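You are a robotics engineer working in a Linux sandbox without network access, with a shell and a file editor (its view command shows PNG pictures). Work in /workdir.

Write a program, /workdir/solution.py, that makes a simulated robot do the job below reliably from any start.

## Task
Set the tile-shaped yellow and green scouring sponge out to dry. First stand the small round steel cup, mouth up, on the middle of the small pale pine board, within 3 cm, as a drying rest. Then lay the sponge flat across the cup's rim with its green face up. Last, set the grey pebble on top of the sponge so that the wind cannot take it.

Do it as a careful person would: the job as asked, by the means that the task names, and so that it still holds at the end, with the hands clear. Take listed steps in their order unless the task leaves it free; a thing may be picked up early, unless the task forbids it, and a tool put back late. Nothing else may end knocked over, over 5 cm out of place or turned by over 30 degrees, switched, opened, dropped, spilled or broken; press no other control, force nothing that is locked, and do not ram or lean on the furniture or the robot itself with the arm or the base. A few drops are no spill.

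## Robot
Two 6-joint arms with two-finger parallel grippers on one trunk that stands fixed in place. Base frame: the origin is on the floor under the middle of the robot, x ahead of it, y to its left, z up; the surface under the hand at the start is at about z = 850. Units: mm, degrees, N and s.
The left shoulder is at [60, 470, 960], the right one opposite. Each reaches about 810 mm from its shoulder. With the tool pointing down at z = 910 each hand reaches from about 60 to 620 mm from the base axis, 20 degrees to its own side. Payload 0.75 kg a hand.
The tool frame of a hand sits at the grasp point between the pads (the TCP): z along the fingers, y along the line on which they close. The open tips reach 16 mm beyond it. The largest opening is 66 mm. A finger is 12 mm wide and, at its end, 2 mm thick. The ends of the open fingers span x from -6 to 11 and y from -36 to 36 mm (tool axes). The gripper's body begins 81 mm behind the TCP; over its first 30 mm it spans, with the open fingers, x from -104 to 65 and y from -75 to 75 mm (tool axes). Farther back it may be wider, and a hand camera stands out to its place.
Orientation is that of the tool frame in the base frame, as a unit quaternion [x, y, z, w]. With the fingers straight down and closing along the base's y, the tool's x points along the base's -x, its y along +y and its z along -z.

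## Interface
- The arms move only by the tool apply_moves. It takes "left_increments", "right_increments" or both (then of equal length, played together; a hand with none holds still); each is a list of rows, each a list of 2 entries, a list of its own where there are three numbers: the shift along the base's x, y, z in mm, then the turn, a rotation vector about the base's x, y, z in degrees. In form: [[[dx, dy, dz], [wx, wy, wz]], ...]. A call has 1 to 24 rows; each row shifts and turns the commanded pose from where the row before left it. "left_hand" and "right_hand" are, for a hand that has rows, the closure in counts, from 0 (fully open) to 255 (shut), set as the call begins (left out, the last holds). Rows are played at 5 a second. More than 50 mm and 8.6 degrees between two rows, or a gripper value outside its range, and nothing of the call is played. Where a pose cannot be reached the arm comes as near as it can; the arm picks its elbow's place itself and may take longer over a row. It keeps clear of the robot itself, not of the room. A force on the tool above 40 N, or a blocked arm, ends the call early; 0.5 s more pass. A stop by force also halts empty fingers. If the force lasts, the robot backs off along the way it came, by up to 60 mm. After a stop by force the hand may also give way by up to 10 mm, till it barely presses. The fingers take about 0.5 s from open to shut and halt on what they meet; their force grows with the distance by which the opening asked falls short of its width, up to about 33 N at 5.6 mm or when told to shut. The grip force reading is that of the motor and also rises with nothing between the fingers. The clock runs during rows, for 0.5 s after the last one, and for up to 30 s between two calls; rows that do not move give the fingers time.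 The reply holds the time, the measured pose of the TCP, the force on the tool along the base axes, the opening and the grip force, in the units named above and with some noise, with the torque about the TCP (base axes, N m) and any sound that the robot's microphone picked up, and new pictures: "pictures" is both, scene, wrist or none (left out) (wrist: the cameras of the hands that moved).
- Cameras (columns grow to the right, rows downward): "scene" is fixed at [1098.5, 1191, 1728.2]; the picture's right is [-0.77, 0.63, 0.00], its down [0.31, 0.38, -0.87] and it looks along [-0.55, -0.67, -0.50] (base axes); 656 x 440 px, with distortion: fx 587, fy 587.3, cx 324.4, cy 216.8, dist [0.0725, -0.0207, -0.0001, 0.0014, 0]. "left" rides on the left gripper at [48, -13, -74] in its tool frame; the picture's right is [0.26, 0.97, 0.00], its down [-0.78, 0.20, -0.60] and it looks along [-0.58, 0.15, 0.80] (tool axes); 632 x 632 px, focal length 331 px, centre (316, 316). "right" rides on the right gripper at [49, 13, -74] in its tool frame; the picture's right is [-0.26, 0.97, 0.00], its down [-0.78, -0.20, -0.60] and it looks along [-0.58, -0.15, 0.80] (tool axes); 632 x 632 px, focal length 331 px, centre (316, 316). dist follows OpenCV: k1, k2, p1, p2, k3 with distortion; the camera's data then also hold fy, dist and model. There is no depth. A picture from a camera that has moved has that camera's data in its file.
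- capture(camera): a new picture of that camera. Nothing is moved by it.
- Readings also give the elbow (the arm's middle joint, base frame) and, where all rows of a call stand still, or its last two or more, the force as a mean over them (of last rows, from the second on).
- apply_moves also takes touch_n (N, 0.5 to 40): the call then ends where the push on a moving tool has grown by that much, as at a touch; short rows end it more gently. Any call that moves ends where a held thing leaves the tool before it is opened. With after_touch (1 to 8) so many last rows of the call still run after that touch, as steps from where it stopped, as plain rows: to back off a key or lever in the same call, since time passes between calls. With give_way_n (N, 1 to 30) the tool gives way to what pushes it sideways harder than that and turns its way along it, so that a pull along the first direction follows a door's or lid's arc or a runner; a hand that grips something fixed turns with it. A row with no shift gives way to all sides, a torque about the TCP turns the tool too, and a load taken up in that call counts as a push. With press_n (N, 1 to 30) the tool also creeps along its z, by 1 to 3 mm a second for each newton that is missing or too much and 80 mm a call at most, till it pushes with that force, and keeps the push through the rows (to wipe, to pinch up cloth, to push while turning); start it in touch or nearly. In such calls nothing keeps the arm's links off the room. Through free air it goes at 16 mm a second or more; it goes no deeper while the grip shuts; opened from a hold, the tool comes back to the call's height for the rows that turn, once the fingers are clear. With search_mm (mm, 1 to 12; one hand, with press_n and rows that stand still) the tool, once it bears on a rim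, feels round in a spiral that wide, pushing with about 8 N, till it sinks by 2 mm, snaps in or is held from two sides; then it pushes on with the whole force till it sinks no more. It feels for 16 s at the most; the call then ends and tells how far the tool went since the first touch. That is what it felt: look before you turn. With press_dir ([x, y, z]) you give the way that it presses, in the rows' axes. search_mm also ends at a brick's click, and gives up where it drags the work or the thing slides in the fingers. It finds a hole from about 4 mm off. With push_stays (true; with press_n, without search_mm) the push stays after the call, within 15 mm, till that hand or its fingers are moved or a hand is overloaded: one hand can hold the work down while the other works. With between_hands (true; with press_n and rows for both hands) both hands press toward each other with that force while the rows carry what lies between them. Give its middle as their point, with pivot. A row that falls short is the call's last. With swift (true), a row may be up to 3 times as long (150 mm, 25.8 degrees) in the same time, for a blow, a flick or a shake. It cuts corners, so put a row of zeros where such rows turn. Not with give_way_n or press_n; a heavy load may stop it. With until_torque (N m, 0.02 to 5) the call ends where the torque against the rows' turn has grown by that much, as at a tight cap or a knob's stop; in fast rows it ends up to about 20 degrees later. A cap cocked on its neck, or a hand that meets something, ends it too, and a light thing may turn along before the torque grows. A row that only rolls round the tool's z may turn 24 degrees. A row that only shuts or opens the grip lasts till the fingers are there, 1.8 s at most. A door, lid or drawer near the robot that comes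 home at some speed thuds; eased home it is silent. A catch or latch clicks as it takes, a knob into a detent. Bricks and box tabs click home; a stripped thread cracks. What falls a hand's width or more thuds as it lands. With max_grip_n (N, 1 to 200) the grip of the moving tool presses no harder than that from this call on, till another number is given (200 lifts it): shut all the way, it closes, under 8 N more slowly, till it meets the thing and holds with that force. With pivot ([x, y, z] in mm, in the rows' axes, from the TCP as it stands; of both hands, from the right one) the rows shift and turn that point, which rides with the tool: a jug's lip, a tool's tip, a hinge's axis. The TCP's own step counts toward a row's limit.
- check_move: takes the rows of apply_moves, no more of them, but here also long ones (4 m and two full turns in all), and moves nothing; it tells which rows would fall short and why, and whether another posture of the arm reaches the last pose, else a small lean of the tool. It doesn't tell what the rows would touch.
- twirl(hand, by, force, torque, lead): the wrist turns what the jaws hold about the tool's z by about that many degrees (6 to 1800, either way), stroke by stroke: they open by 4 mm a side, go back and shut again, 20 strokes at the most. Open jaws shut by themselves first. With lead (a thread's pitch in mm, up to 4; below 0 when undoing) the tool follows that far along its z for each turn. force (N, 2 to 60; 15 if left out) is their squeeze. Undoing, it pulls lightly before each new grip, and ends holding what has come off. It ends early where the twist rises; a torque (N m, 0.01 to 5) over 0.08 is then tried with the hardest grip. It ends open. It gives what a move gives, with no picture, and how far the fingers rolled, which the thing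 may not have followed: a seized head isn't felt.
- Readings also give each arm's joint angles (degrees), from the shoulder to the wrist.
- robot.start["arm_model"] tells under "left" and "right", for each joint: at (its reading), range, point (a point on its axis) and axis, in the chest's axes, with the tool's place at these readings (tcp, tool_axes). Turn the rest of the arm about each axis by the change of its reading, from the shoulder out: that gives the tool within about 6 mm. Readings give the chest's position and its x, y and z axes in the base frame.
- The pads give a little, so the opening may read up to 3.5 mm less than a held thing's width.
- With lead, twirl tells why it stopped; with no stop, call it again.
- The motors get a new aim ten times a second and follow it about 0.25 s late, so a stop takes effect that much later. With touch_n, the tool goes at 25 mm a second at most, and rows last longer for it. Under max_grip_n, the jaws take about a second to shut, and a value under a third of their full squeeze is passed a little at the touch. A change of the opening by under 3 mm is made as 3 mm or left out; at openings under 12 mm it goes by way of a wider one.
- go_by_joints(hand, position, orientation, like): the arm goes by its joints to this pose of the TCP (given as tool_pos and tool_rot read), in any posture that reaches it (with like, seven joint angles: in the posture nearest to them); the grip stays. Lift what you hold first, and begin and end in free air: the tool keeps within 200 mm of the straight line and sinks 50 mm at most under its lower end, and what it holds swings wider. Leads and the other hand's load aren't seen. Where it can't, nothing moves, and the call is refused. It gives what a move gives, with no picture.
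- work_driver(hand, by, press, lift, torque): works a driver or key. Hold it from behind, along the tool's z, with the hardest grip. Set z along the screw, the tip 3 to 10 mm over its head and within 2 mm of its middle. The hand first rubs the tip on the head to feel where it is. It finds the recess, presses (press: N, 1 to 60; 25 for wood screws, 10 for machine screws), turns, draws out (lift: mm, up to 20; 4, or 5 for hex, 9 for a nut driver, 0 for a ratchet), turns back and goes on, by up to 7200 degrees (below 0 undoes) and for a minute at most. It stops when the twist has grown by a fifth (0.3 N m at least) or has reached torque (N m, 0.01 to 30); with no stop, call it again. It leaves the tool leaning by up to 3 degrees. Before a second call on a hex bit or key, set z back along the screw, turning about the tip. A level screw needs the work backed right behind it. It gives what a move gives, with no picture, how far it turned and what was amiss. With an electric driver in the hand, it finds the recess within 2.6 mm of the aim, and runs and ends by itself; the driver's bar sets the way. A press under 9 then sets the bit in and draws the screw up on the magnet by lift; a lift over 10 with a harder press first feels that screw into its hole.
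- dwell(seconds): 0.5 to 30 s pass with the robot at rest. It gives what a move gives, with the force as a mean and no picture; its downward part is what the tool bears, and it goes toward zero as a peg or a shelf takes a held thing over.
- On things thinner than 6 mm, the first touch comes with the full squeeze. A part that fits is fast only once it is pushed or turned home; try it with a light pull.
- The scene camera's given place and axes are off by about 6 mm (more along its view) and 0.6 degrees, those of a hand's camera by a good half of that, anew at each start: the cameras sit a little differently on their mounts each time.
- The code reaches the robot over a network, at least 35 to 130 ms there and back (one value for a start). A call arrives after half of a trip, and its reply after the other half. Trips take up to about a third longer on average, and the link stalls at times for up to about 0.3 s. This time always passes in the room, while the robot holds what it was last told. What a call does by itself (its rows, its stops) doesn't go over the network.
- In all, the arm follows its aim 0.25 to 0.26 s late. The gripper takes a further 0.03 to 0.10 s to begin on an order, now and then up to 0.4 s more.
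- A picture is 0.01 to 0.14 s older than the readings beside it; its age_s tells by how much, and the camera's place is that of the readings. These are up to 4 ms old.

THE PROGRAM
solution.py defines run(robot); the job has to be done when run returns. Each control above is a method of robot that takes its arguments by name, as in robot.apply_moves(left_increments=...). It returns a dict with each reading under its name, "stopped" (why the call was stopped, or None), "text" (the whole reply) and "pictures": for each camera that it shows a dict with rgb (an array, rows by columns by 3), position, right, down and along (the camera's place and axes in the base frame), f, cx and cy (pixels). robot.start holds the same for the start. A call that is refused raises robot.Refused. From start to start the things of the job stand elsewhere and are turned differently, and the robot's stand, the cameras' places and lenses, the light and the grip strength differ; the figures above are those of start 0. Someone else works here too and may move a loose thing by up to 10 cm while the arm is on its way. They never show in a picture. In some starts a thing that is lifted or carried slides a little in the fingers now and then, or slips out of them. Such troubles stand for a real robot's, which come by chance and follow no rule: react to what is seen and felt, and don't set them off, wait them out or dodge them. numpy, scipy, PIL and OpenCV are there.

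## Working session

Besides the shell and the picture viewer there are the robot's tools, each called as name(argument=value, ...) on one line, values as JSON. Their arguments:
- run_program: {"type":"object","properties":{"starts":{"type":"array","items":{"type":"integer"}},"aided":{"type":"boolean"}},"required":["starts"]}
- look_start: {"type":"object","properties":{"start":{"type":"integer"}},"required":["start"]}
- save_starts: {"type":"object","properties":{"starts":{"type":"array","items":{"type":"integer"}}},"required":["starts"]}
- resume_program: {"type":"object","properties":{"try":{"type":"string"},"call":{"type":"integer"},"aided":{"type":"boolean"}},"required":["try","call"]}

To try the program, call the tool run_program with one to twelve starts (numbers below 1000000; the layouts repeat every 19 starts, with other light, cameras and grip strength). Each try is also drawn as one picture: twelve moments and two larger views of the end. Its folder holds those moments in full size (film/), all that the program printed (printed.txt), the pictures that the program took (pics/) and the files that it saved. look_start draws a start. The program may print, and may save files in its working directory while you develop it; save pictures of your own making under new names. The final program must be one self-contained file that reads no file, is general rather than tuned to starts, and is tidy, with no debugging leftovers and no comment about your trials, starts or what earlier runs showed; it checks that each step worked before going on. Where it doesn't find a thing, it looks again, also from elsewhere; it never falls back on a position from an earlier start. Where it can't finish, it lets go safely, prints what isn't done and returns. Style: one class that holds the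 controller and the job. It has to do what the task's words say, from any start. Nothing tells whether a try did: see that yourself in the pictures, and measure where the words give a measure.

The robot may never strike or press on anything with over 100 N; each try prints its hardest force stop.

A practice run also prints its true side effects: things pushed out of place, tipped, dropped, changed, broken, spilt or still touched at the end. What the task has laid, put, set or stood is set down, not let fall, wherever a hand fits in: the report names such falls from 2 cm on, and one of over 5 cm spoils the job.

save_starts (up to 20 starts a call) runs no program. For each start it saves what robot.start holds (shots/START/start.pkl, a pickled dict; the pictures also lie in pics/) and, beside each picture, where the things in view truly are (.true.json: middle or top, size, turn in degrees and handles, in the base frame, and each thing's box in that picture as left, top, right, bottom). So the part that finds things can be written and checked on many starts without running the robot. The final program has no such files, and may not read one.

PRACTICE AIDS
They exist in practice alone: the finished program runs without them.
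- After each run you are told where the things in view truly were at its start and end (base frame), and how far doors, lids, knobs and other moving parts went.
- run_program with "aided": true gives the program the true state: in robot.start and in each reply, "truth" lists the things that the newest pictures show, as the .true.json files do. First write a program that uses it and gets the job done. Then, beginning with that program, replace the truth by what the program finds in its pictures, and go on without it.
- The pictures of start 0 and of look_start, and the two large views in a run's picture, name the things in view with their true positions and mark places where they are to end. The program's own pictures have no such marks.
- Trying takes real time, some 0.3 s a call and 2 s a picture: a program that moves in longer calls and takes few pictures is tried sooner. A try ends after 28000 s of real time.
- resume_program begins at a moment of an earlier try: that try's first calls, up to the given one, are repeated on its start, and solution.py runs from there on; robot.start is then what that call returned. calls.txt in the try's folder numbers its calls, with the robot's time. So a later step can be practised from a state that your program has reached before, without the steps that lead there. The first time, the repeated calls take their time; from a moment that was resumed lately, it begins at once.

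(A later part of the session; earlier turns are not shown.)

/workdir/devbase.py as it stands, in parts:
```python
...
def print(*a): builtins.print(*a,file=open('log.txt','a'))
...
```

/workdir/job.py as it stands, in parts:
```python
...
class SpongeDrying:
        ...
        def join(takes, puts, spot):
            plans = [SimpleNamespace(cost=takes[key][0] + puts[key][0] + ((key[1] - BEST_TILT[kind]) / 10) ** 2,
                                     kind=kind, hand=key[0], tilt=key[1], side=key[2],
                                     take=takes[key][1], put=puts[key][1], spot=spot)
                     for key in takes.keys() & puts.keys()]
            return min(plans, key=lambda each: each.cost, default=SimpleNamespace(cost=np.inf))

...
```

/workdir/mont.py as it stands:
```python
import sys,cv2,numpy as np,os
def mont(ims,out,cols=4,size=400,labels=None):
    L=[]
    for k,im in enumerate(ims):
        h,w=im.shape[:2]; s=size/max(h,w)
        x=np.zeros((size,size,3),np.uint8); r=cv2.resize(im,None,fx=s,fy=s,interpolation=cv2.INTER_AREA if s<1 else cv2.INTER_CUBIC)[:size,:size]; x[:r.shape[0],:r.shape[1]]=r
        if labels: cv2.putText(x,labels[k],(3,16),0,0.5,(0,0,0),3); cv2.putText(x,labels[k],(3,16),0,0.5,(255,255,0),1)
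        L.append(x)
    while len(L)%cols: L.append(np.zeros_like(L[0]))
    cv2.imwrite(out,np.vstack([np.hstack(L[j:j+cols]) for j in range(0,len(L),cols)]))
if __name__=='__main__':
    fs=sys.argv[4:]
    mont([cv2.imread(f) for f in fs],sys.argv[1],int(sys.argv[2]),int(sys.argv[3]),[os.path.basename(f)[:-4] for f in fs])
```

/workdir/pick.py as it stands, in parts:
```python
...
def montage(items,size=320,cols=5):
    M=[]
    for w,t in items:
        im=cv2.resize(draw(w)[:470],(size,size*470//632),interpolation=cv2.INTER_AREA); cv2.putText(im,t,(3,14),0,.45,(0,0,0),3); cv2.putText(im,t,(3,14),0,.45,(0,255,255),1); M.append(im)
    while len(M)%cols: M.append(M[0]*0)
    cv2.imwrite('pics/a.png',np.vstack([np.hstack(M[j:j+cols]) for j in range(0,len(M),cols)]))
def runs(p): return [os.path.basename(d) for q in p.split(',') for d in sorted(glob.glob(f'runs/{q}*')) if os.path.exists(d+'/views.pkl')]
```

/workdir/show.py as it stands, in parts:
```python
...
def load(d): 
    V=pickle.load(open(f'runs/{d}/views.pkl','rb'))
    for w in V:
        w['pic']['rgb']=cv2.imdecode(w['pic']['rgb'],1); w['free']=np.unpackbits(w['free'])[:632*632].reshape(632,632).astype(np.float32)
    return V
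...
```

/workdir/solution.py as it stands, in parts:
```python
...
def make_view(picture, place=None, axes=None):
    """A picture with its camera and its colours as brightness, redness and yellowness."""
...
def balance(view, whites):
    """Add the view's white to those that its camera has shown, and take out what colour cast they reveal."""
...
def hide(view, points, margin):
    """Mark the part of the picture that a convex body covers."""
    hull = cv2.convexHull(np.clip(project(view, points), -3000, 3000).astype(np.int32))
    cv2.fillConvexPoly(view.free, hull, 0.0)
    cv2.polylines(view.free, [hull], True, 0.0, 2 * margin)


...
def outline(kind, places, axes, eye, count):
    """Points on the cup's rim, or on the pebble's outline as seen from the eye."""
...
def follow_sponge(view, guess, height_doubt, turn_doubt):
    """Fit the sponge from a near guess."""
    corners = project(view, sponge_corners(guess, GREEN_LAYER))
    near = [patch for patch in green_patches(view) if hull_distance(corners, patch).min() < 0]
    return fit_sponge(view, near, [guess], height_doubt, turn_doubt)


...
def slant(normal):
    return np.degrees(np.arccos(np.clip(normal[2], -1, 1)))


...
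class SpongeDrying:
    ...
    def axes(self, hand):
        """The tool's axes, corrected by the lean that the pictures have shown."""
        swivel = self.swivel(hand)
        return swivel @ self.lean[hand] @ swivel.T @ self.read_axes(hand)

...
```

```bash
cd /workdir && cat job.py
```

```text
# ---------------------------------------------------------------- grips and their cost

STACK = ["cup", "sponge", "pebble"]
STEPS = ["the cup does not stand on the board's middle", "the sponge does not lie across the cup",
         "the pebble does not lie on the sponge"]
OFF_CENTRE = {"cup": 18.0, "sponge": 15.0, "pebble": 20.0}
LEVEL = 14.0
ROUNDS = 20

HANDS = ("left", "right")
UPPER_ARM, FOREARM, WRIST_TO_TCP = 306.0, 300.0, 200.0
WRIST_REACH, EASY_REACH = 590.0, 555.0
PARK = {"left": np.array([320.0, 720.0, 1070.0]), "right": np.array([300.0, -520.0, 1070.0])}
DETOUR_COST = 25.0

FULL_OPENING = 66.0
CUP_OPENING = 46.0
GRIP_FORCE = {"cup": 25.0, "sponge": 7.0, "pebble": 25.0}
HELD_WIDTH = {"cup": (0.4, 16.0), "sponge": (25.0, 58.0), "pebble": (30.0, 62.0)}
TIP_HEIGHT = {"cup": 7.0, "sponge": 10.0, "pebble": 6.0}
RADIUS = {"cup": 37.0, "sponge": 52.0, "pebble": 30.0}
THICKNESS = {"cup": 31.0, "sponge": 30.0, "pebble": 35.0}
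BEST_TILT = {"cup": 20.0, "sponge": 32.0, "pebble": 15.0}

# Points on the underside of the fingers and of the gripper's body, in the tool frame.
GRIPPER = np.vstack([grid([-6, 11], [-36, 36], [16]).reshape(-1, 3),
                     grid([-14, 16], [-51, 51], [-20]).reshape(-1, 3),
                     grid([-25, 25], [-66, 66], [-50]).reshape(-1, 3),
                     grid([-104, -60, -20, 25, 65], [-75, -38, 0, 38, 75], [-81]).reshape(-1, 3),
                     grid([65], [-75, -38, 0, 38, 75], [-111, -150]).reshape(-1, 3)])


def tool_axes(heading, tilt):
    """The tool leaning from straight down toward the heading, its fingers closing across that heading."""
    side, along = way(heading + 90), way(heading) * np.sin(np.radians(tilt)) - UP * np.cos(np.radians(tilt))
    return np.c_[np.cross(side, along), side, along]


def tilting(normal):
    """The least turn that takes the vertical to the normal."""
    return turn(unit(np.cross(UP, normal)) * slant(normal))


def slant(normal):
    return np.degrees(np.arccos(np.clip(normal[2], -1, 1)))


def nearest_turn(heading, wanted):
    """The heading or its opposite, whichever is nearer to the wanted one."""
    return wanted + (heading - wanted + 90) % 180 - 90


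def grip_pose(kind, target, heading, tilt, side):
    """Where the tool takes a thing: the cup by its wall on one side, the others across their width."""
    axes = tool_axes(heading, tilt)
    up = TIP_HEIGHT[kind] - axes[2] @ [8, 0, 16] - PLACE_HEIGHT[kind]
    ahead = {"cup": -0.08 * tilt, "sponge": -22.0, "pebble": 3 - up * np.tan(np.radians(tilt))}[kind]
    offset = way(heading) * ahead + way(heading + 90) * side * (RIM_RADIUS - 2.5) + UP * up
    lean = tilting(target.axes[:, 2])
    return target.place + lean @ offset, lean @ axes


def beyond_board(board, points):
    """How far points lie outside the board in plan; negative within it."""
    return (np.abs((points - board.place) @ board.axes) - BOARD / 2)[..., :2].max(-1)


# ---------------------------------------------------------------- the controller and the job

class SpongeDrying:
    """Looks, plans, carries and checks until cup, sponge and pebble are stacked on the board.

    The arm's readings are some degrees and millimetres off, so every grip and every placing is aimed
    from the picture of the hand that makes it. A step that goes wrong raises RuntimeError, after which
    the hands clear away and the job goes on from what is then seen.
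    """

    def __init__(self, robot):
        self.robot = robot
        self.now = dict(robot.start)
        chest = np.array(self.now["chest position"])
        self.shoulder = {hand: chest + self.now["arm_model"][hand]["point"][1] for hand in HANDS}
        self.lag = {hand: np.zeros(3) for hand in HANDS}
        self.easy_reach = {hand: EASY_REACH for hand in HANDS}
        self.lean = {hand: np.eye(3) for hand in HANDS}
        self.camera = {hand: self.camera_in_tool(hand, robot.start["pictures"][hand]) for hand in HANDS}
        self.whites = {camera: [] for camera in (*HANDS, "scene")}
        self.scene = None
        self.scene_shift = np.zeros(3)
        self.board = None
        self.known = {}
        self.held = None
        self.rest = None

    # ------------------------------------------------------------ moving

    def tcp(self, hand):
        return np.array(self.now[hand + "_tool_pos"], float)

    def width(self, hand):
        return self.now[hand + "_grip_width"]

    def read_axes(self, hand):
        return Rotation.from_quat(self.now[hand + "_tool_rot"]).as_matrix()

    def to_wrist(self, hand, tcp, axes):
        return tcp - WRIST_TO_TCP * axes[:, 2] - self.shoulder[hand]

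    def swivel(self, hand):
        return turn(UP * heading_of(self.to_wrist(hand, self.tcp(hand), self.read_axes(hand))))

    def axes(self, hand):
        """The tool's axes, corrected by the lean that the pictures have shown."""
        swivel = self.swivel(hand)
        return swivel @ self.lean[hand] @ swivel.T @ self.read_axes(hand)

    def play(self, hand, rows, **options):
        """Play rows, watching for stops and for the loss of the load; tell whether all were played."""
        for first in range(0, len(rows), 24):
            self.now.update(self.robot.apply_moves(**{hand + "_increments": rows[first:first + 24]}, **options))
            stop = self.now["stopped"]
            if stop:
                self.lag[hand] = np.zeros(3)
            if self.held and not self.grips(self.held.hand, self.held.kind):
                kind, place = self.held.kind, self.held_pose().place
                self.known[kind], self.held = thing(np.r_[place[:2], self.support_height(place) + PLACE_HEIGHT[kind]]), None
                raise RuntimeError(f"the {kind} slipped out of the fingers")
            if stop and "left the tool" not in stop:
                self.easy_reach[hand] -= 20
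                raise RuntimeError(f"the {hand} hand was {stop}")
            if stop:
                return False
        return True

    def shift(self, hand, shift, rotvec=np.zeros(3)):
        """Shift and turn the tool's aim, easing in and out, and keep count of how far the tool trails it."""
        pace, spin = (14, 3.5) if self.held else (30, 5.5)
        progress = np.linspace(0, 1, 2 + int(max(np.linalg.norm(shift) / pace, np.linalg.norm(rotvec) / spin)))
        shares = np.r_[np.diff(progress ** 2 * (3 - 2 * progress)), 0]
        before = self.tcp(hand)
        if self.play(hand, [[(shift * share).tolist(), (rotvec * share).tolist()] for share in shares]):
            self.lag[hand] = self.lag[hand] + shift - (self.tcp(hand) - before)

    def step(self, hand, place, axes=None):
        """One move by what is missing between the measured pose and the wanted one, short of straightening the arm."""
        rotvec = np.zeros(3) if axes is None else rotvec_of(axes @ self.axes(hand).T)
        wrist = self.to_wrist(hand, place, turn(rotvec) @ self.read_axes(hand))
        too_far = max(0, np.linalg.norm(wrist) - WRIST_REACH - 4)
        self.shift(hand, place - way(heading_of(wrist)) * too_far - self.tcp(hand), rotvec)
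        if np.linalg.norm(self.lag[hand]) > 55:
            self.shift(hand, -self.lag[hand])
            self.lag[hand] = np.zeros(3)
            raise RuntimeError(f"the {hand} hand does not get where it is sent")

    def reach(self, hand, place, axes, across=6.0, high=8.0):
        """Step until the tool is within the tolerances, in plan and in height."""
        for _ in range(5):
            missing = place - self.tcp(hand)
            askew = np.linalg.norm(rotvec_of(axes @ self.axes(hand).T))
            if np.linalg.norm(missing[:2]) < across and abs(missing[2]) < high and askew < max(1.5, across):
                return
            if abs(missing[2]) < high:
                missing[2] = 0
            self.step(hand, self.tcp(hand) + missing, axes)

    def rise(self, hand, height):
        """Go straight up to at least about that height."""
        start = self.tcp(hand)
        for _ in range(4):
            if self.tcp(hand)[2] > height - 4:
                return
            slack = np.clip(12 - self.lag[hand][2], 0, 20)
            self.step(hand, np.r_[start[:2], height + slack])

    def travel(self, hand, place, axes):
        """Take the empty hand to a pose, clear of the things on the way."""
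        clear = max([TABLE_Z + 40] + [each.place[2] + 20 for each in self.known.values()]) + 35
        self.rise(hand, min(clear, place[2]))
        if apart(place, self.tcp(hand)) > 120:
            self.step(hand, np.r_[place[:2], max(place[2], clear) + 15], axes)
        self.reach(hand, place, axes, 10, 12)

    def lower(self, hand, place, axes, feel=0.0):
        """Sink to a place in ever shorter steps, correcting sideways; with `feel`, that much farther or until it bears."""
        stalled = 0.0
        for _ in range(24):
            height = self.tcp(hand)[2]
            left = height - place[2] + feel
            if left < 1.2:
                return
            drop = min(left, max(4.0, 0.45 * (height - place[2])))
            slack = np.clip((self.lag[hand][2] - 5) / 2, 0, 8)
            self.step(hand, np.r_[place[:2], height - drop - slack], axes)
            short = drop - (height - self.tcp(hand)[2])
            pressing = short > 0.55 * drop and self.lag[hand][2] < -6 and height < place[2] + 14
            stalled = stalled + short if pressing else 0.0
            if stalled > (5 if feel else 10) or self.lag[hand][2] < -34:
                self.shift(hand, UP * max(stalled, 5))
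                return

    def set_fingers(self, hand, opening, force=200):
        """Send the fingers to an opening and wait until they have come to rest."""
        count = int(round(255 * (1 - opening / FULL_OPENING)))
        for _ in range(5):
            before = self.width(hand)
            self.play(hand, [[[0, 0, 0], [0, 0, 0]]] * 4, max_grip_n=force, **{hand + "_hand": count})
            if min(abs(self.width(hand) - before), abs(self.width(hand) - opening)) < 1.5:
                return

    def grips(self, hand, kind):
        return HELD_WIDTH[kind][0] < self.width(hand) < HELD_WIDTH[kind][1]

    def open_and_rise(self, hand):
        """Open the fingers, only partly if one may be in the cup, and draw them out upward."""
        self.set_fingers(hand, FULL_OPENING if self.width(hand) > 20 else 30)
        self.rise(hand, self.tcp(hand)[2] + 45)

    def park(self, *hands):
        for hand in hands:
            if np.linalg.norm(self.tcp(hand) - PARK[hand]) > 40:
                self.travel(hand, PARK[hand], tool_axes(0, 0))
            if self.width(hand) < FULL_OPENING - 2:
                self.set_fingers(hand, FULL_OPENING)

    # ------------------------------------------------------------ looking

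    def camera_in_tool(self, hand, picture):
        axes = self.read_axes(hand)
        return SimpleNamespace(place=(picture["position"] - self.tcp(hand)) @ axes, shift=np.zeros(3),
                               axes=np.array([picture["right"], picture["down"], picture["along"]]) @ axes,
                               brightest=picture["rgb"], pictures=0)

    def capture(self, camera):
        return self.robot.capture(camera=camera)["pictures"][camera]

    def hand_view(self, hand, as_read=False):
        """A new picture of the hand's camera, with the fingers masked out."""
        picture, camera = self.capture(hand), self.camera[hand]
        if self.width(hand) > FULL_OPENING - 0.5 and camera.pictures < 8:
            camera.brightest = np.maximum(camera.brightest, picture["rgb"])
            camera.pictures += 1
            camera.shift = mount_shift(make_view({**picture, "rgb": camera.brightest}, camera.place, camera.axes), FULL_OPENING)
        view = make_view(picture, camera.place + camera.shift, camera.axes)
        for side in (-1, 1):
            hide(view, finger_points(self.width(hand), side), 4)
        axes = self.read_axes(hand) if as_read else self.axes(hand)
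        view.place, view.axes = self.tcp(hand) + axes @ view.place, view.axes @ axes.T
        balance(view, self.whites[hand])
        return view

    def support_height(self, place):
        return TABLE_Z + BOARD[2] * (beyond_board(self.board, place) < 0)

    def cup_is_covered(self):
        return {"cup", "sponge"} <= self.known.keys() and apart(self.known["cup"].place, self.known["sponge"].place) < 55

    def search(self, view, kind, around, span, heights):
        """The best match for a thing in a hand's view, within the span of a place, or None."""
        if kind == "sponge":
            found = [each for each in sponge_candidates(view, np.mean(heights), 25, 10) if each.score > 0.75]
        else:
            steps = np.arange(-span, span + 1, 3.0)
            guesses = round_candidates(view, kind, grid(steps + around[0], steps + around[1], heights))
            fits = [(guess, fit_round(view, kind, guess, 20, 10)) for guess in guesses[:2] if guess.score > 0.38]
            found = [fit for guess, fit in fits if guess.score * fit.score > (0.42 if kind == "cup" else 0.3)]
        if kind == "pebble" and "cup" in self.known and not self.cup_is_covered():
            found = [each for each in found if apart(each.place, self.known["cup"].place) > 45]
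        found = [each for each in found if apart(each.place, around) < 1.5 * span and in_work_area(each.place)
                 and min(heights) - 25 < each.place[2] < max(heights) + 25]
        return found[0] if found else None

    def follow(self, view, kind, guess):
        """A thing's pose from a near guess, or None if it is not there."""
        if kind == "sponge":
            found = follow_sponge(view, guess, 15, 10)
            return found if found.score > 0.7 and np.linalg.norm(found.place - guess.place) < 25 else None
        field = edge_field(view, 2.0 * pixels_per_mm(view, guess.place))
        steps = np.arange(-14, 15, 2.0)
        places = guess.place + grid(steps, steps, [-6, 0, 6] if kind == "cup" else [0]).reshape(-1, 3)
        scores = round_scores(view, field, kind, places, guess.axes)
        if scores.max() < (0.25 if kind == "cup" else 0.14):
            return None
        found = fit_round(view, kind, thing(places[scores.argmax()], guess.axes), 10 if kind == "cup" else 5, 5)
        in_view = sample(view.free, project(view, outline(kind, found.place, found.axes, view.place, 32))).mean()
        fits = found.score > max(0.25, (0.73 if kind == "cup" else 0.5) * in_view)
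        return found if fits and cloth_within(view, kind, found) < 0.2 else None

    def find_again(self, view, kind, span):
        guess = self.known[kind]
        return self.follow(view, kind, guess) or self.search(view, kind, guess.place, span, guess.place[2] + np.arange(-24, 13, 12))

    def sight(self, view, hand, kind):
        """Find a known thing near where it was, and remember it."""
        seen = self.find_again(view, kind, 24)
        if seen is None:
            raise RuntimeError(f"the {kind} is no longer where it was")
< truncated lines 299-439 >
...self.room_around(tcp + GRIPPER @ axes.T, ignore)) ** 2 / 10
                    options[hand, tilt, side] = min(options.get((hand, tilt, side), (np.inf,)), (cost, heading))
        return options

    def free_spots(self, kind):
        """Places on the board, and on the table between the arms, where a thing may be set down for a while."""
        edge = BOARD[:2] / 2 - 40
        on_board = self.board.place + grid(*(np.linspace(-each, each, 3) for each in edge), [0]).reshape(-1, 3) @ self.board.axes.T
        on_table = grid([380, 440, 500], np.arange(-210, 211, 60), [TABLE_Z]).reshape(-1, 3)
        spots = [*on_board, *(spot for spot in on_table if beyond_board(self.board, spot) > RADIUS[kind] + 15)]
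        taken = [(each.place, RADIUS[other]) for other, each in self.known.items() if other != kind]
        taken += [(self.board.place, RADIUS["cup"])] * (kind != "cup")
        return [spot for spot in spots if all(apart(spot, place) > RADIUS[kind] + radius + 12 for place, radius in taken)]

    def plan(self, kind, goal):
        """Choose hand and grip for taking a thing to its goal, or to a spot on the way if that is too awkward.

        Without a goal, the thing is only set aside. Gives None if no hand can do it.
        """
        def headings(yaw):
            offsets = {"cup": [], "sponge": [0], "pebble": [0, -15, 15, -30, 30]}[kind]
            return [(yaw + half + off, (off / 12) ** 2) for off in offsets for half in (0, 180)]

        def join(takes, puts, spot):
            plans = [SimpleNamespace(cost=takes[key][0] + puts[key][0] + ((key[1] - BEST_TILT[kind]) / 10) ** 2,
                                     kind=kind, hand=key[0], tilt=key[1], side=key[2],
                                     take=takes[key][1], put=puts[key][1], spot=spot)
                     for key in takes.keys() & puts.keys()]
            return min(plans, key=lambda each: each.cost, default=SimpleNamespace(cost=np.inf))

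        seen, stack = self.known[kind], STACK[:STACK.index(kind) + 1]
        lifted = lambda spot: thing(spot + UP * PLACE_HEIGHT[kind])
        below = [each for each in stack if each in self.known and apart(self.known[each].place, seen.place) < 40]
        takes = self.grip_options(kind, seen, headings(heading_of(seen.axes[:, 0])), below)
        puts = {} if goal is None else self.grip_options(kind, lifted(goal), None, stack)
        best = join(takes, puts, None)
        if best.cost > DETOUR_COST:
            for spot, yaw in product(self.free_spots(kind), [0] if kind == "cup" else range(-60, 91, 30)):
                there = self.grip_options(kind, lifted(spot), headings(yaw)[:2], [kind])
                plan = join(takes, there, spot)
                plan.cost += 0 if goal is None else DETOUR_COST + join(there, puts, None).cost
                best = min(best, plan, key=lambda each: each.cost)
        return best if best.cost < np.inf else None

    # ------------------------------------------------------------ carrying

    def take(self, plan):
        """Come down on the thing, looking again on the way, and grip it."""
        hand, kind = plan.hand, plan.kind

        def pose():
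            seen = self.known[kind]
            heading = nearest_turn(heading_of(seen.axes[:, 0]), plan.take) if kind == "sponge" else plan.take
            return grip_pose(kind, seen, heading, plan.tilt, plan.side)

        def look():
            self.sight(self.hand_view(hand), hand, kind)
            return pose()

        place, axes = pose()
        self.travel(hand, place + UP * 90 - way(plan.take) * 25, axes)
        place, axes = look()
        if kind == "cup":
            self.set_fingers(hand, CUP_OPENING)
        self.reach(hand, place + UP * 58, axes, 4, 8)
        place, axes = look()
        self.lower(hand, place + UP * 36, axes)
        for _ in range(4):
            place, axes = look()
            off = place - self.tcp(hand)
            if abs(off @ axes[:, 1]) < (1.2 if kind == "sponge" else 3) and apart(place, self.tcp(hand)) < 5:
                break
            self.reach(hand, np.r_[place[:2], max(self.tcp(hand)[2] - 1, place[2] + 30)], axes, 1.2, 5)
        self.lower(hand, place, axes)
        if self.tcp(hand)[2] > place[2] + 8:
            raise RuntimeError(f"the fingers do not get round the {kind}")
        self.set_fingers(hand, 0, GRIP_FORCE[kind])
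        if not self.grips(hand, kind):
            raise RuntimeError(f"the grip missed the {kind}")
        seen, axes = self.known.pop(kind), self.axes(hand)
        in_tool = (seen.place - self.tcp(hand)) @ axes
        in_tool[1] = (seen.place - place) @ axes[:, 1]
        self.held = SimpleNamespace(hand=hand, kind=kind, tilt=plan.tilt, place=in_tool, axes=axes.T @ seen.axes,
                                    origin=seen, origin_heading=heading_of(axes[:, 1]) - 90)

    def held_pose(self):
        axes = self.axes(self.held.hand)
        return thing(self.tcp(self.held.hand) + axes @ self.held.place, axes @ self.held.axes)

    def put_pose(self, spot, heading):
        """The tool's pose that has the held thing level on the spot."""
        axes = tool_axes(heading, self.held.tilt)
        axes = tilting(axes @ self.held.axes[:, 2]).T @ axes
        return spot + UP * PLACE_HEIGHT[self.held.kind] - axes @ self.held.place, axes

    def carry(self, place, axes):
        """Lift the held thing just clear of all on its way, and take it to above a pose."""
        hand, kind = self.held.hand, self.held.kind
        start, first = self.tcp(hand), self.axes(hand)
        rotvec = rotvec_of(axes @ first.T)
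        hang = start[2] - self.held_pose().place[2] + PLACE_HEIGHT[kind]
        underside = grid([-1, 0, 1], [-1, 0, 1], [0]).reshape(-1, 3) * 0.8 * RADIUS[kind] - UP * PLACE_HEIGHT[kind]
        body = np.vstack([GRIPPER, self.held.place + underside @ self.held.axes.T])

        def along(share, height):
            return np.r_[(start + (place - start) * share)[:2], height], turn(rotvec * share) @ first

        def clear_height(share):
            height = max(self.board.place[2] + hang, start[2] * (share == 0), place[2] * (share == 1)) + 22
            tcp, turned = along(share, 0)
            while self.room_around(tcp + UP * height + body @ turned.T, []) < 22:
                height += 4
            return height

        shares = np.linspace(0, 1, 2 + int(max(apart(place, start) / 14, np.linalg.norm(rotvec) / 5)))
        heights = maximum_filter([clear_height(share) for share in shares], 3)
        done = 0
        while done < len(shares) - 1:
            height = heights[done:done + 2].max()
            done += np.cumprod(heights[done + 1:done + 10] < height + 5).sum()
            self.rise(hand, height)
            self.step(hand, *along(shares[done], max(height, self.tcp(hand)[2] - 8)))

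    def view_past_held(self):
        view, held = self.hand_view(self.held.hand), self.held_pose()
        if self.held.kind == "sponge":
            hide(view, sponge_corners(held, SPONGE[2]), 12)
        else:
            hide(view, outline("pebble", held.place, held.axes, view.place, 24), 14)
        return view

    def sight_below(self, kind, heading):
        """Take the load to where it hides little of the thing that it is to lie on, and find that thing."""
        hand, view = self.held.hand, self.view_past_held()
        ring = np.array([way(angle) for angle in range(0, 360, 10)]) * RADIUS[kind]
        offsets = [way(heading) * ahead + UP * up for ahead in range(-30, 41, 5) for up in range(35, 86, 10)]
        for _ in range(3):
            believed = self.known[kind].place
            place, axes = self.put_pose(believed, heading)

            def cost(offset):
                in_view = sample(view.free, project(view, believed + ring + self.tcp(hand) - place - offset)).mean()
                return np.linalg.norm(offset) - 200 * in_view + 3 * self.posture_cost(hand, place + offset, axes)

            self.reach(hand, place + min(offsets, key=cost), axes, 5, 6)
            view = self.view_past_held()
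            if np.linalg.norm(self.sight(view, hand, kind).place - believed) < 10:
                break
        return self.known[kind].place

    def put(self, spot, heading, onto=None):
        """Set the held thing down on a spot, or on another thing as the hand sees it, and let go.

        On another thing it is not pressed home, so that the fingertips stay clear of that thing as they open.
        """
        hand = self.held.hand
        self.carry(*self.put_pose(spot + UP * 10 * bool(onto), heading))
        place, axes = self.put_pose(self.sight_below(onto, heading) + UP * 2.5 if onto else spot, heading)
        self.reach(hand, np.r_[place[:2], max(self.tcp(hand)[2], place[2] + 22)], axes, 4, 25)
        self.lower(hand, place, axes, feel=0 if onto else 16)
        if self.tcp(hand)[2] > place[2] + 18:
            raise RuntimeError(f"something is in the {self.held.kind}'s way")
        self.let_go()

    def let_go(self):
        hand, kind = self.held.hand, self.held.kind
        self.known[kind], self.held = self.held_pose(), None
        self.open_and_rise(hand)

    def bring(self, kind, aside=False):
        """Find a thing and carry it to its place in the stack, to a spot on the way there, or aside."""
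        onto = None if kind == "cup" else STACK[STACK.index(kind) - 1]

        def goal():
            return None if aside else self.known[onto].place if onto else self.board.place

        plan = self.plan(kind, goal()) if kind in self.known else None
        looker = self.locate(kind, plan and plan.hand)
        if kind == "cup" and not self.tie_scene(self.known[kind], 35):
            self.survey()
            self.tie_scene(self.known[kind], 60)
        plan = self.plan(kind, goal())
        if plan is None:
            raise RuntimeError(f"no hand can carry the {kind}")
        if plan.hand != looker and not self.look_for(plan.hand, kind, self.known[kind].place):
            raise RuntimeError(f"the {plan.hand} hand does not see the {kind}")
        self.take(plan)
        if kind == "cup":
            self.tie_scene(self.held.origin, 25)
        if plan.spot is None:
            self.put(goal(), plan.put, onto)
        else:
            self.put(plan.spot, plan.put)

    def recover(self):
        """After a mishap: put a load back, or failing that down where it is, and free the fingers."""
        def put_back():
            if self.held:
                self.put(self.held.origin.place - UP * PLACE_HEIGHT[self.held.kind], self.held.origin_heading)

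        def put_down():
            if self.held:
                hand, place = self.held.hand, self.held_pose().place
                gap = place[2] - PLACE_HEIGHT[self.held.kind] - self.support_height(place)
                self.lower(hand, self.tcp(hand) - UP * gap, self.axes(hand), feel=10)

        def free_fingers():
            if self.held:
                self.let_go()
            for hand in HANDS:
                if self.tcp(hand)[2] < TABLE_Z + 120:
                    self.open_and_rise(hand)

        for remedy in (put_back, put_down, free_fingers):
            try:
                remedy()
            except (RuntimeError, self.robot.Refused) as trouble:
                print("While clearing up:", trouble)

    # ------------------------------------------------------------ the job

    def look_at_stack(self):
        """Sightings of the things at the board's middle, always by one hand and as it reads, so that they compare."""
        near = [kind for kind in STACK if kind in self.known and apart(self.known[kind].place, self.board.place) < 80]
        seen = {}
        for aside in (0, 45):
            missing = [kind for kind in near if kind not in seen and not (kind == "cup" and "sponge" in seen and self.cup_is_covered())]
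            if not missing:
                break
            hand = self.nearer_hand(self.board.place)
            bearing = heading_of(self.board.place - self.shoulder[hand])
            self.go_over(hand, self.board.place + UP * 45 + way(bearing + 90) * aside)
            view = self.hand_view(hand, as_read=True)
            for kind in reversed(near):
                if kind in missing and not (kind == "cup" and "sponge" in seen and self.cup_is_covered()):
                    found = self.find_again(view, kind, 45)
                    if found:
                        seen[kind] = self.known[kind] = found
                if kind == "pebble" and kind in seen:
                    hide(view, outline(kind, seen[kind].place, seen[kind].axes, view.place, 24), 8)
        return seen

    def count_steps(self):
        """Look at everything anew, and tell how many of the three steps hold."""
        def rests_on(kind, upper, lower, slack=0):
            level = slant(upper.axes[:, 2]) < LEVEL
            at_height = kind == "cup" or abs(upper.place[2] - lower.place[2] - PLACE_HEIGHT[kind]) < 15
            return level and at_height and apart(upper.place, lower.place) < OFF_CENTRE[kind] + slack

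        seen = self.look_at_stack()
        self.survey()
        cup, sponge, pebble = (seen.get(kind) for kind in STACK)
        if cup:
            self.rest = cup if self.tie_scene(cup, 60) else None
        elif not (sponge and self.cup_is_covered()):
            self.rest = None
        for kind in STACK:
            if kind not in seen and not (kind == "cup" and self.cup_is_covered() and sponge):
                self.take_lead(kind)
        if not (self.rest and rests_on("cup", self.rest, self.board, slack=0 if cup else 8)):
            return 0
        if cup:
            return 1
        if not rests_on("sponge", sponge, self.rest):
            return 0
        return 3 if pebble and rests_on("pebble", pebble, sponge) else 2

    def do_step(self, step):
        """Bring the step's thing, unless a later one has to be cleared out of its way first."""
        kind = STACK[step]
        for other in reversed(STACK[step + 1:]):
            if other not in self.known:
                continue
            place = self.known[other].place
            on_it = kind in self.known and apart(place, self.known[kind].place) < 55
            if on_it or apart(place, self.board.place) < RADIUS[kind] + RADIUS[other]:
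                return self.bring(other, aside=True)
        return self.bring(kind)

    def run(self):
        done = 0
        for rounds_left in range(ROUNDS, -1, -1):
            try:
                done = self.count_steps()
                if done == len(STACK):
                    print("Done: the cup stands on the board, the sponge lies across it and the pebble on top.")
                    return
                if rounds_left:
                    self.do_step(done)
            except (RuntimeError, self.robot.Refused) as trouble:
                print("Mishap:", trouble)
                self.recover()
        print("Not done:", "; ".join(STEPS[done:]))


def run(robot):
    SpongeDrying(robot).run()
```

```bash
cd /workdir && cat devtail.py pick.py h1.py brief.sh; ls; ls tries 2>/dev/null | tail -30
```

```text
# ================================================================ development logging
import pickle, traceback
np.set_printoptions(suppress=True, linewidth=200, precision=1)
NAME = {"cup": "pastry ring", "pebble": "cloth weight", "sponge": "scouring sponge", "board": "pine board"}
def _log(*a):
    with open("log.txt", "a") as f: print(*a, file=f)
class Spy:
    def __init__(s, r): s.r = r; s.start = r.start; s.Refused = r.Refused; s.T = {}; s.n = 0; s.see(r.start)
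    def see(s, r):
        for o in r.get("truth") or []: s.T[o["name"]] = o
        return r
    def apply_moves(s, **k):
        s.n += 1; r = s.r.apply_moves(**k)
        if r["stopped"] or "short" in r["text"] or "reach" in r["text"]: _log("   TEXT", r["text"].split("chest axes")[-1][50:400].replace("\n", " | "))
        return s.see(r)
    def capture(s, **k): s.n += 1; return s.see(s.r.capture(**k))
class Dev(SpongeDrying):
    def __init__(s, r):
        s.views = []; s.fits = []; super().__init__(Spy(r))
    def true(s, kind):
        o = s.robot.T.get(NAME[kind])
        if not o: return None
        if "corners" in o: return np.mean(o["corners"], 0) + UP
        return np.array(o["centre"]) + UP * {"cup": 15.5, "pebble": 0.5, "board": 8}[kind]
    def capture(s, c):
        p = super().capture(c); s.rgb = p["rgb"]; s.pic = p; return p
    def hand_view(s, h, **k):
        v = super().hand_view(h, **k); v.n = s.robot.n; s.view = v
        s.views.append(dict(n=v.n, hand=h, pic=s.pic, place=v.place, axes=v.axes, free=v.free.copy(), tcp=s.tcp(h), tool=s.axes(h), width=s.width(h), held=s.held and (s.held.kind, s.held_pose().__dict__), truth=dict(s.robot.T), fits=[]))
        return v
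    def rec(s, how, kind, f, guess):
        if s.views: s.views[-1]["fits"].append((how, kind, f and f.__dict__, guess))
        t = s.true(kind)
        _log(f"#{s.robot.n} {how} {kind}", "NONE" if f is None else f"{f.place} sc {f.score:.2f} slant {slant(f.axes[:, 2]):.1f} yaw {heading_of(f.axes[:, 0]) % 180:.0f}" + ("" if t is None else f" -true {f.place - t}"))
        return f
    def search(s, v, kind, around, *a): return s.rec("search", kind, super().search(v, kind, around, *a), dict(place=around))
    def follow(s, v, kind, g): return s.rec("follow", kind, super().follow(v, kind, g), dict(g.__dict__))
    def shift(s, h, d, *a):
        super().shift(h, d, *a); _log(f"      #{s.robot.n} {h[0]} by {d} at {s.tcp(h)} lag {s.lag[h]} w {s.width(h)} reach {np.linalg.norm(s.to_wrist(h, s.tcp(h), s.read_axes(h))):.0f} F {np.linalg.norm(s.now[h + '_wrist_force']):.0f}")
    def set_fingers(s, h, *a, **k):
        super().set_fingers(h, *a, **k); _log(f"#{s.robot.n} fingers {h} {s.width(h)} F {s.now[h + '_grasp_force']}")
        if s.width(h) < 62 or s.tcp(h)[2] < 975: s.peek(h)
    def peek(s, h):
        if PEEK:
            c = s.camera[h]; n = c.pictures; c.pictures = 99; s.hand_view(h); c.pictures = n
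            _log("   true", {k: s.true(k) for k in STACK}, [s.robot.T.get(NAME[k], {}).get("tilt") for k in STACK], "tcp", s.tcp(h))
    def lower(s, h, *a, **k):
        r = super().lower(h, *a, **k); _log(f"#{s.robot.n} lowered, over goal {s.tcp(h) - a[0]}")
        if s.held: s.peek(h)
        return r
    def plan(s, *a):
        p = super().plan(*a); _log(f"#{s.robot.n} t={s.now['time']} PLAN", p and {k: (round(float(v), 1) if isinstance(v, float) else v) for k, v in p.__dict__.items()}); return p
    def count_steps(s):
        n = super().count_steps()
        _log(f"#{s.robot.n} STEPS {n} board", s.board.place, {k: x.place.round() for k, x in s.known.items()}, "shift", s.scene_shift, "cup-board", s.rest and (s.rest.place - s.board.place))
        T = {k: s.true(k) for k in ["board"] + STACK}
        if all(v is not None for v in T.values()): _log("   TRUE cup-board", T["cup"] - T["board"], "sponge-cup", T["sponge"] - T["cup"], "pebble-sponge", T["pebble"] - T["sponge"])
        return n
    def tie_scene(s, *a):
        r = super().tie_scene(*a); _log(f"#{s.robot.n} tie", r, s.scene_shift); return r
    def recover(s):
        _log(f"#{s.robot.n} TROUBLE", traceback.format_exc().splitlines()[-1]); super().recover()
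def run(robot):
    d = Dev(robot)
    try: d.run()
    except Exception: _log(traceback.format_exc()); print(traceback.format_exc()[-600:])
    finally:
        for v in d.views: v["free"] = np.packbits(v["free"] > .5); v["pic"] = dict(v["pic"], rgb=cv2.imencode(".png", v["pic"]["rgb"])[1])
        pickle.dump(d.views, open("views.pkl", "wb")); _log("END t", d.now["time"], "calls", d.robot.n)
PEEK = False
ROUNDS = 12
from show import *
import glob,os
def montage(items,size=320,cols=5):
    M=[]
    for w,t in items:
        im=cv2.resize(draw(w)[:470],(size,size*470//632),interpolation=cv2.INTER_AREA); cv2.putText(im,t,(3,14),0,.45,(0,0,0),3); cv2.putText(im,t,(3,14),0,.45,(0,255,255),1); M.append(im)
    while len(M)%cols: M.append(M[0]*0)
    cv2.imwrite('pics/a.png',np.vstack([np.hstack(M[j:j+cols]) for j in range(0,len(M),cols)]))
def runs(p): return [os.path.basename(d) for q in p.split(',') for d in sorted(glob.glob(f'runs/{q}*')) if os.path.exists(d+'/views.pkl')]
from pick import *
np.set_printoptions(suppress=True,precision=1,linewidth=200)
from solution import slant
it=[]
for r in runs('009,010,015,016,021'):
    wh={'left':[],'right':[]}; o=[]
    for w in load(r):
        if w['held'] and w['held'][0]=='pebble' and w['fits']:
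            v=view(w); g=SimpleNamespace(**w['fits'][0][3]); f=follow_sponge(v,g,15,10)
            o.append(f"{f.score:.2f}/{np.linalg.norm(f.place-g.place):.0f}/{slant(f.axes[:,2]):.0f}"+('' if w['fits'][0][2] else '!'))
            if not w['fits'][0][2] and len(o)<3: w['fits']=[('g','sponge',f.__dict__,g)]; it.append((w,f"{r} #{w['n']} {f.score:.2f}"))
    print(r[:3],r[9:],*o,end=' | ')
montage(it,390,4)
#!/bin/bash
# brief.sh RUN [from to]
awk -F'#' -v a=${2:-0} -v b=${3:-99999} '/^#/{split($2,x," "); n=x[1]} !/^      #/{if (n>=a && n<=b) print}' runs/$1/log.txt | grep -v "tie True\|fingers [lr].* F 0" | sed -e "s/array//g; s/'//g; s/ yaw [0-9]*//" | cut -c1-${W:-170}
a1.py
a2.py
a3.py
a4.py
a4.txt
a5.py
a6.py
a7.py
a8.py
a9.py
aided1.py
b1.py
b2.py
b3.py
b4.py
brief.sh
crops.py
devbase.py
devtail.py
e1.py
e2.py
ex2.py
f1.pkl
f1.py
f2.py
g1.py
h1.py
job.py
job_v1.py
job_v2.py
kin.py
lib.py
mis.py
mont.py
p1.py
pick.py
pics
runs
s1.pkl
s1.py
s2.py
shots
show.py
sol_dev.py
solution.py
start0
summ.py
t1.pkl
t1.py
t2.py
t3.py
t4.py
t5.py
t6.py
t7.py
tp.pkl
truepose.py
v1.py
vis.py
w1.py
```

```bash
cd /workdir && sed -n 295,442p job.py
```

```text
        """Find a known thing near where it was, and remember it."""
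        seen = self.find_again(view, kind, 24)
        if seen is None:
            raise RuntimeError(f"the {kind} is no longer where it was")
        return self.note(view, hand, kind, seen)

    def note(self, view, hand, kind, seen):
        """Remember a sighting. A sponge, or a whole rim seen from aside, that looks about level shows how the hand leans."""
        swivel, tcp = self.swivel(hand), self.tcp(hand)
        righting = tilting(seen.axes[:, 2]).T
        lean = swivel.T @ righting @ swivel @ self.lean[hand]
        vague_rim = kind == "cup" and (seen.score < 0.75 or slant(unit(view.place - seen.place)) < 25)
        if kind == "pebble" or (vague_rim and slant(seen.axes[:, 2]) < 10):
            seen = thing(seen.place, righting @ seen.axes)
        elif slant(lean[:, 2]) < 9:
            self.lean[hand] = lean
            seen = thing(tcp + righting @ (seen.place - tcp), righting @ seen.axes)
        self.known[kind] = seen
        return seen

    def look_pose(self, hand, place):
        """The most upright pose in reach from which the hand's camera has the place in full view, or None."""
        heading = heading_of(place - self.shoulder[hand])
        for tilt, back in ((0, 30), (10, 30), (20, 20), (30, 20), (35, 40), (35, 90)):
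            axes = tool_axes(heading, tilt)
            tcp = place - 125 * axes[:, 2] - way(heading) * back
            if self.posture_cost(hand, tcp + UP * 20, axes) < np.inf:
                return tcp, axes
        return None

    def go_over(self, hand, place):
        pose = self.look_pose(hand, place)
        if pose is None:
            raise RuntimeError(f"the {hand} hand cannot look that far")
        self.park(*set(HANDS) - {hand})
        self.travel(hand, *pose)

    def look_for(self, hand, kind, around):
        """Look down on a place with one hand and search its surroundings."""
        self.go_over(hand, around)
        view, lowest = self.hand_view(hand), TABLE_Z + PLACE_HEIGHT[kind]
        seen = self.search(view, kind, around, 135, np.arange(lowest - 12, max(lowest, around[2]) + 30, 15))
        if seen and kind == "pebble" and apart(seen.place, self.board.place) > 80:
            height = np.clip(seen.place[2], *(self.support_height(seen.place) + PLACE_HEIGHT[kind] + np.array([-9, 6])))
            seen.place = on_plane(view, project(view, seen.place), height)
        return seen and self.note(view, hand, kind, seen)

    def survey(self):
        """With the hands out of the way, take a scene picture and find the board in it."""
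        self.park(*HANDS)
        for _ in range(3):
            self.scene = make_view(self.capture("scene"))
            balance(self.scene, self.whites["scene"])
            board = find_board(self.scene)
            if board:
                self.board = thing(board.place + self.scene_shift, board.axes)
                return
        raise RuntimeError("the board is not in sight")

    def scene_candidates(self, kind):
        """Matches in the scene picture for a thing on the table or the board, as the hands would place them."""
        height, eye = TABLE_Z + PLACE_HEIGHT[kind], self.scene.place
        if kind == "sponge":
            found = sponge_candidates(self.scene, height, 0.5, 0.3)
        else:
            found = round_candidates(self.scene, kind, grid(np.arange(*WORK_AREA[0], 3), np.arange(*WORK_AREA[1], 3), [height]))
        for each in found:
            on_board = each.place + (eye - each.place) * BOARD[2] / (eye[2] - height) + self.scene_shift
            each.place = on_board if beyond_board(self.board, on_board) < 0 else each.place + self.scene_shift
        if kind == "pebble" and "cup" in self.known:
            found = [each for each in found if apart(each.place, self.known["cup"].place) > 45]
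        return [each for each in found if each.score > 0.33]

    def take_lead(self, kind):
        """Update a thing's place from the scene picture; a weak match far from the last sighting does not count."""
        for each in self.scene_candidates(kind):
            if kind not in self.known or each.score > 0.5 or apart(each.place, self.known[kind].place) < 130:
                self.known[kind] = each
                return

    def tie_scene(self, cup, within):
        """Learn how the scene camera's places differ from a hand's, from the cup as both see it."""
        for each in self.scene_candidates("cup"):
            if apart(each.place, cup.place) < within:
                change = (cup.place - each.place) * [1, 1, 0]
                self.scene_shift = self.scene_shift + change
                self.board.place = self.board.place + change
                return True
        return False

    def nearer_hand(self, place):
        return min(HANDS, key=lambda hand: apart(place, self.shoulder[hand]))

    def locate(self, kind, hand):
        """Find a thing with a hand's camera: where it was last seen, by the scene picture, or all over the table."""
        def leads():
            if kind in self.known:
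                yield self.known[kind].place
            self.survey()
            yield from (each.place for each in self.scene_candidates(kind)[:3])
            yield from grid([400, 590], [270, 90, -90, -290], [TABLE_Z + PLACE_HEIGHT[kind]]).reshape(-1, 3)

        for place in leads():
            pose = hand and self.look_pose(hand, place)
            looker = hand if pose and slant(-pose[1][:, 2]) < 25 else self.nearer_hand(place)
            if self.look_pose(looker, place) and self.look_for(looker, kind, place):
                return looker
        self.known.pop(kind, None)
        raise RuntimeError(f"the {kind} is not to be found")

    # ------------------------------------------------------------ planning

    def posture_cost(self, hand, tcp, axes):
        """How awkward a pose is for the arm: stretched, with a straight or turned-over wrist, or twisted."""
        wrist = self.to_wrist(hand, tcp, axes)
        reach, bearing = np.linalg.norm(wrist), heading_of(wrist)
        twist = abs((heading_of(axes[:, 1]) - 90 - bearing + 180) % 360 - 180)
        if reach > WRIST_REACH or twist > 130:
            return np.inf
        pitch = np.arcsin(wrist[2] / reach) - np.arccos((FOREARM ** 2 + reach ** 2 - UPPER_ARM ** 2) / (2 * FOREARM * reach))
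        bend = np.degrees(np.arccos(np.clip(axes[:, 2] @ (way(bearing) * np.cos(pitch) + UP * np.sin(pitch)), -1, 1)))
        under = axes[:, 2] @ (way(bearing) * np.sin(pitch) - UP * np.cos(pitch))
        stretch = max(0, reach - self.easy_reach[hand])
        return (stretch / 7) ** 2 + max(0, 25 - bend) * 0.6 + max(0, -under) * 60 + (twist / 45) ** 2

    def room_around(self, points, ignore):
        """The least gap between the points and the other things."""
        gaps = [np.maximum(apart(points, each.place) - RADIUS[kind],
                           points[:, 2] - (each.place[2] - PLACE_HEIGHT[kind] + THICKNESS[kind])).min()
                for kind, each in self.known.items() if kind not in ignore]
        if points[:, 2].min() < self.board.place[2] and beyond_board(self.board, points[points[:, 2].argmin()]) > 0:
            gaps.append(np.maximum(beyond_board(self.board, points), points[:, 2] - self.board.place[2]).min() + 10)
        return min(gaps, default=np.inf)

    def grip_options(self, kind, target, headings, ignore):
        """For each hand, tilt and side, the cost and the heading of the best grip on a thing so placed."""
        options = {}
        for hand, tilt, side in product(HANDS, range(0, 46, 5), (-1, 1) if kind == "cup" else (0,)):
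            bearing = heading_of(target.place - self.shoulder[hand])
            for heading, cost in headings or [(bearing + off, 0) for off in (0, -20, 20, -45, 45)]:
                tcp, axes = grip_pose(kind, target, heading, tilt, side)
                above = tcp + UP * 50 - way(bearing) * 8
                cost += max(self.posture_cost(hand, place, axes) for place in (tcp, above))
                if cost < options.get((hand, tilt, side), (np.inf,))[0]:
                    cost += max(0, 25 - self.room_around(tcp + GRIPPER @ axes.T, ignore)) ** 2 / 10
                    options[hand, tilt, side] = min(options.get((hand, tilt, side), (np.inf,)), (cost, heading))
        return options
```

View /workdir/pics/a.png

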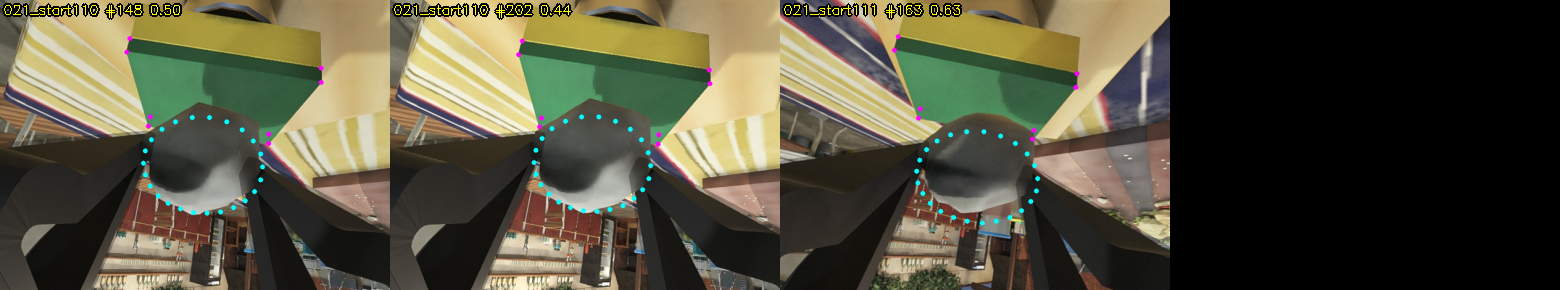

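```bash
cd /workdir && cat show.py; ls runs | tail -30
```

```text
import sys,pickle,numpy as np,cv2
from vis import *
from mont import mont
def load(d): 
    V=pickle.load(open(f'runs/{d}/views.pkl','rb'))
    for w in V:
        w['pic']['rgb']=cv2.imdecode(w['pic']['rgb'],1); w['free']=np.unpackbits(w['free'])[:632*632].reshape(632,632).astype(np.float32)
    return V
def view(w):
    v=make_view(w['pic'],w['place'],w['axes']); v.free=w['free'].copy(); return v
def dots(im,v,k,f,col):
    f=SimpleNamespace(**f); P=sponge_corners(f,GREEN_LAYER) if k=='sponge' else outline(k,f.place,f.axes,v.place,24)
    for q in project(v,P): cv2.circle(im,tuple(np.clip(q,-99,999).round().astype(int)),4,col,-1)
def draw(w):
    v=view(w); im=(w['pic']['rgb'][...,::-1]*(.7+.3*v.free[...,None])).astype(np.uint8).copy()
    if w['held']: dots(im,v,*w['held'],(255,255,0))
    for how,k,f,g in w['fits']:
        if f: dots(im,v,k,f,(255,0,255))
    return im
if __name__=='__main__':
    V=load(sys.argv[1]); a,b=(int(sys.argv[2]),int(sys.argv[3])) if len(sys.argv)>2 else (0,9999)
    V=[w for w in V if a<=w['n']<=b]; size=int(sys.argv[4]) if len(sys.argv)>4 else 260
    M=[]
    for w in V:
        im=cv2.resize(draw(w)[:470],(size,size*470//632),interpolation=cv2.INTER_AREA); t=f"{w['n']} {w['hand'][0]} {w['width']:.0f}"
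        cv2.putText(im,t,(3,14),0,.5,(0,0,0),3); cv2.putText(im,t,(3,14),0,.5,(0,255,255),1); M.append(im)
    c=min(len(M),1600//size)
    while len(M)%c: M.append(M[0]*0)
    cv2.imwrite('pics/a.png',np.vstack([np.hstack(M[j:j+c]) for j in range(0,len(M),c)]))
015_start28
015_start31
016_start100
016_start101
016_start102
016_start103
016_start104
016_start105
016_start106
016_start107
016_start108
016_start109
016_start110
016_start111
017_start110
018_start110
019_start110
020_start110
021_start107
021_start110
021_start111
021_start112
021_start113
021_start114
021_start115
021_start116
021_start117
021_start118
021_start119
021_start120
```

```bash
cd /workdir && cat > h2.py <<'EOF'
from pick import *
np.set_printoptions(suppress=True,precision=1,linewidth=200)
from solution import slant
R={m:[] for m in (14,26,36,46)}
for r in runs('009,010,015,016,021'):
    wh={'left':[],'right':[]}
    for w in load(r):
        v=make_view(w['pic'],w['place'],w['axes']); v.free=w['free'].copy(); 
        balance(v,wh[w['hand']])
        if w['held'] and w['held'][0]=='pebble' and w['fits']:
            g=SimpleNamespace(**w['fits'][0][3]); h=SimpleNamespace(**w['held'][1])
            for m in R:
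                v.free=w['free'].copy(); hide(v,outline('pebble',h.place,h.axes,v.place,24),m)
                f=follow_sponge(v,g,15,10); R[m].append((f.score,np.linalg.norm(f.place-g.place),slant(f.axes[:,2]),*f.place))
for m in R:
    a=np.array(R[m]); print(m,len(a),'scores',np.percentile(a[:,0],[0,5,10,25,50]).round(2)*100,'slant',np.percentile(a[:,2],[50,75,90,100]),'dist',np.percentile(a[:,1],[50,75,90,100]), 'vs26',np.percentile(np.linalg.norm(a[:,3:]-np.array(R[26])[:,3:],axis=1),[50,90,100]))
EOF
python h2.py
```

```text
14 57 scores [ 47.  57.  66. 100. 100.] slant [ 1.1  2.3  3.1 22.8] dist [ 7.   9.6 11.8 15.8] vs26 [ 0.   2.4 11.4]
26 57 scores [ 66.  83.  98. 100. 100.] slant [ 1.1  2.2  2.5 30.7] dist [ 7.6  9.6 11.8 15.8] vs26 [0. 0. 0.]
36 57 scores [ 87.  98.  99. 100. 100.] slant [1.2 2.3 2.5 3.5] dist [ 7.4  9.6 11.8 15.8] vs26 [ 0.   0.1 11.4]
46 57 scores [ 90.  99.  99. 100. 100.] slant [1.2 2.4 2.5 3.5] dist [ 7.4  9.5 11.8 15.8] vs26 [ 0.   0.2 11.5]
```

```bash
cd /workdir && cat > h3.py <<'EOF'
from pick import *
it=[]
for r in runs('016,021'):
    n=0
    for w in load(r):
        if w['held'] and w['held'][0]=='sponge' and w['fits']:
            n+=1
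            if n<=1: it.append((w,f"{r[:3]} {r[9:]} #{w['n']} "+' '.join(f"{f[0][0]}{f[2]['score']:.2f}" if f[2] else 'X' for f in w['fits'])))
montage(it,266,6)
EOF
python h3.py
```

```text
(no output)
```

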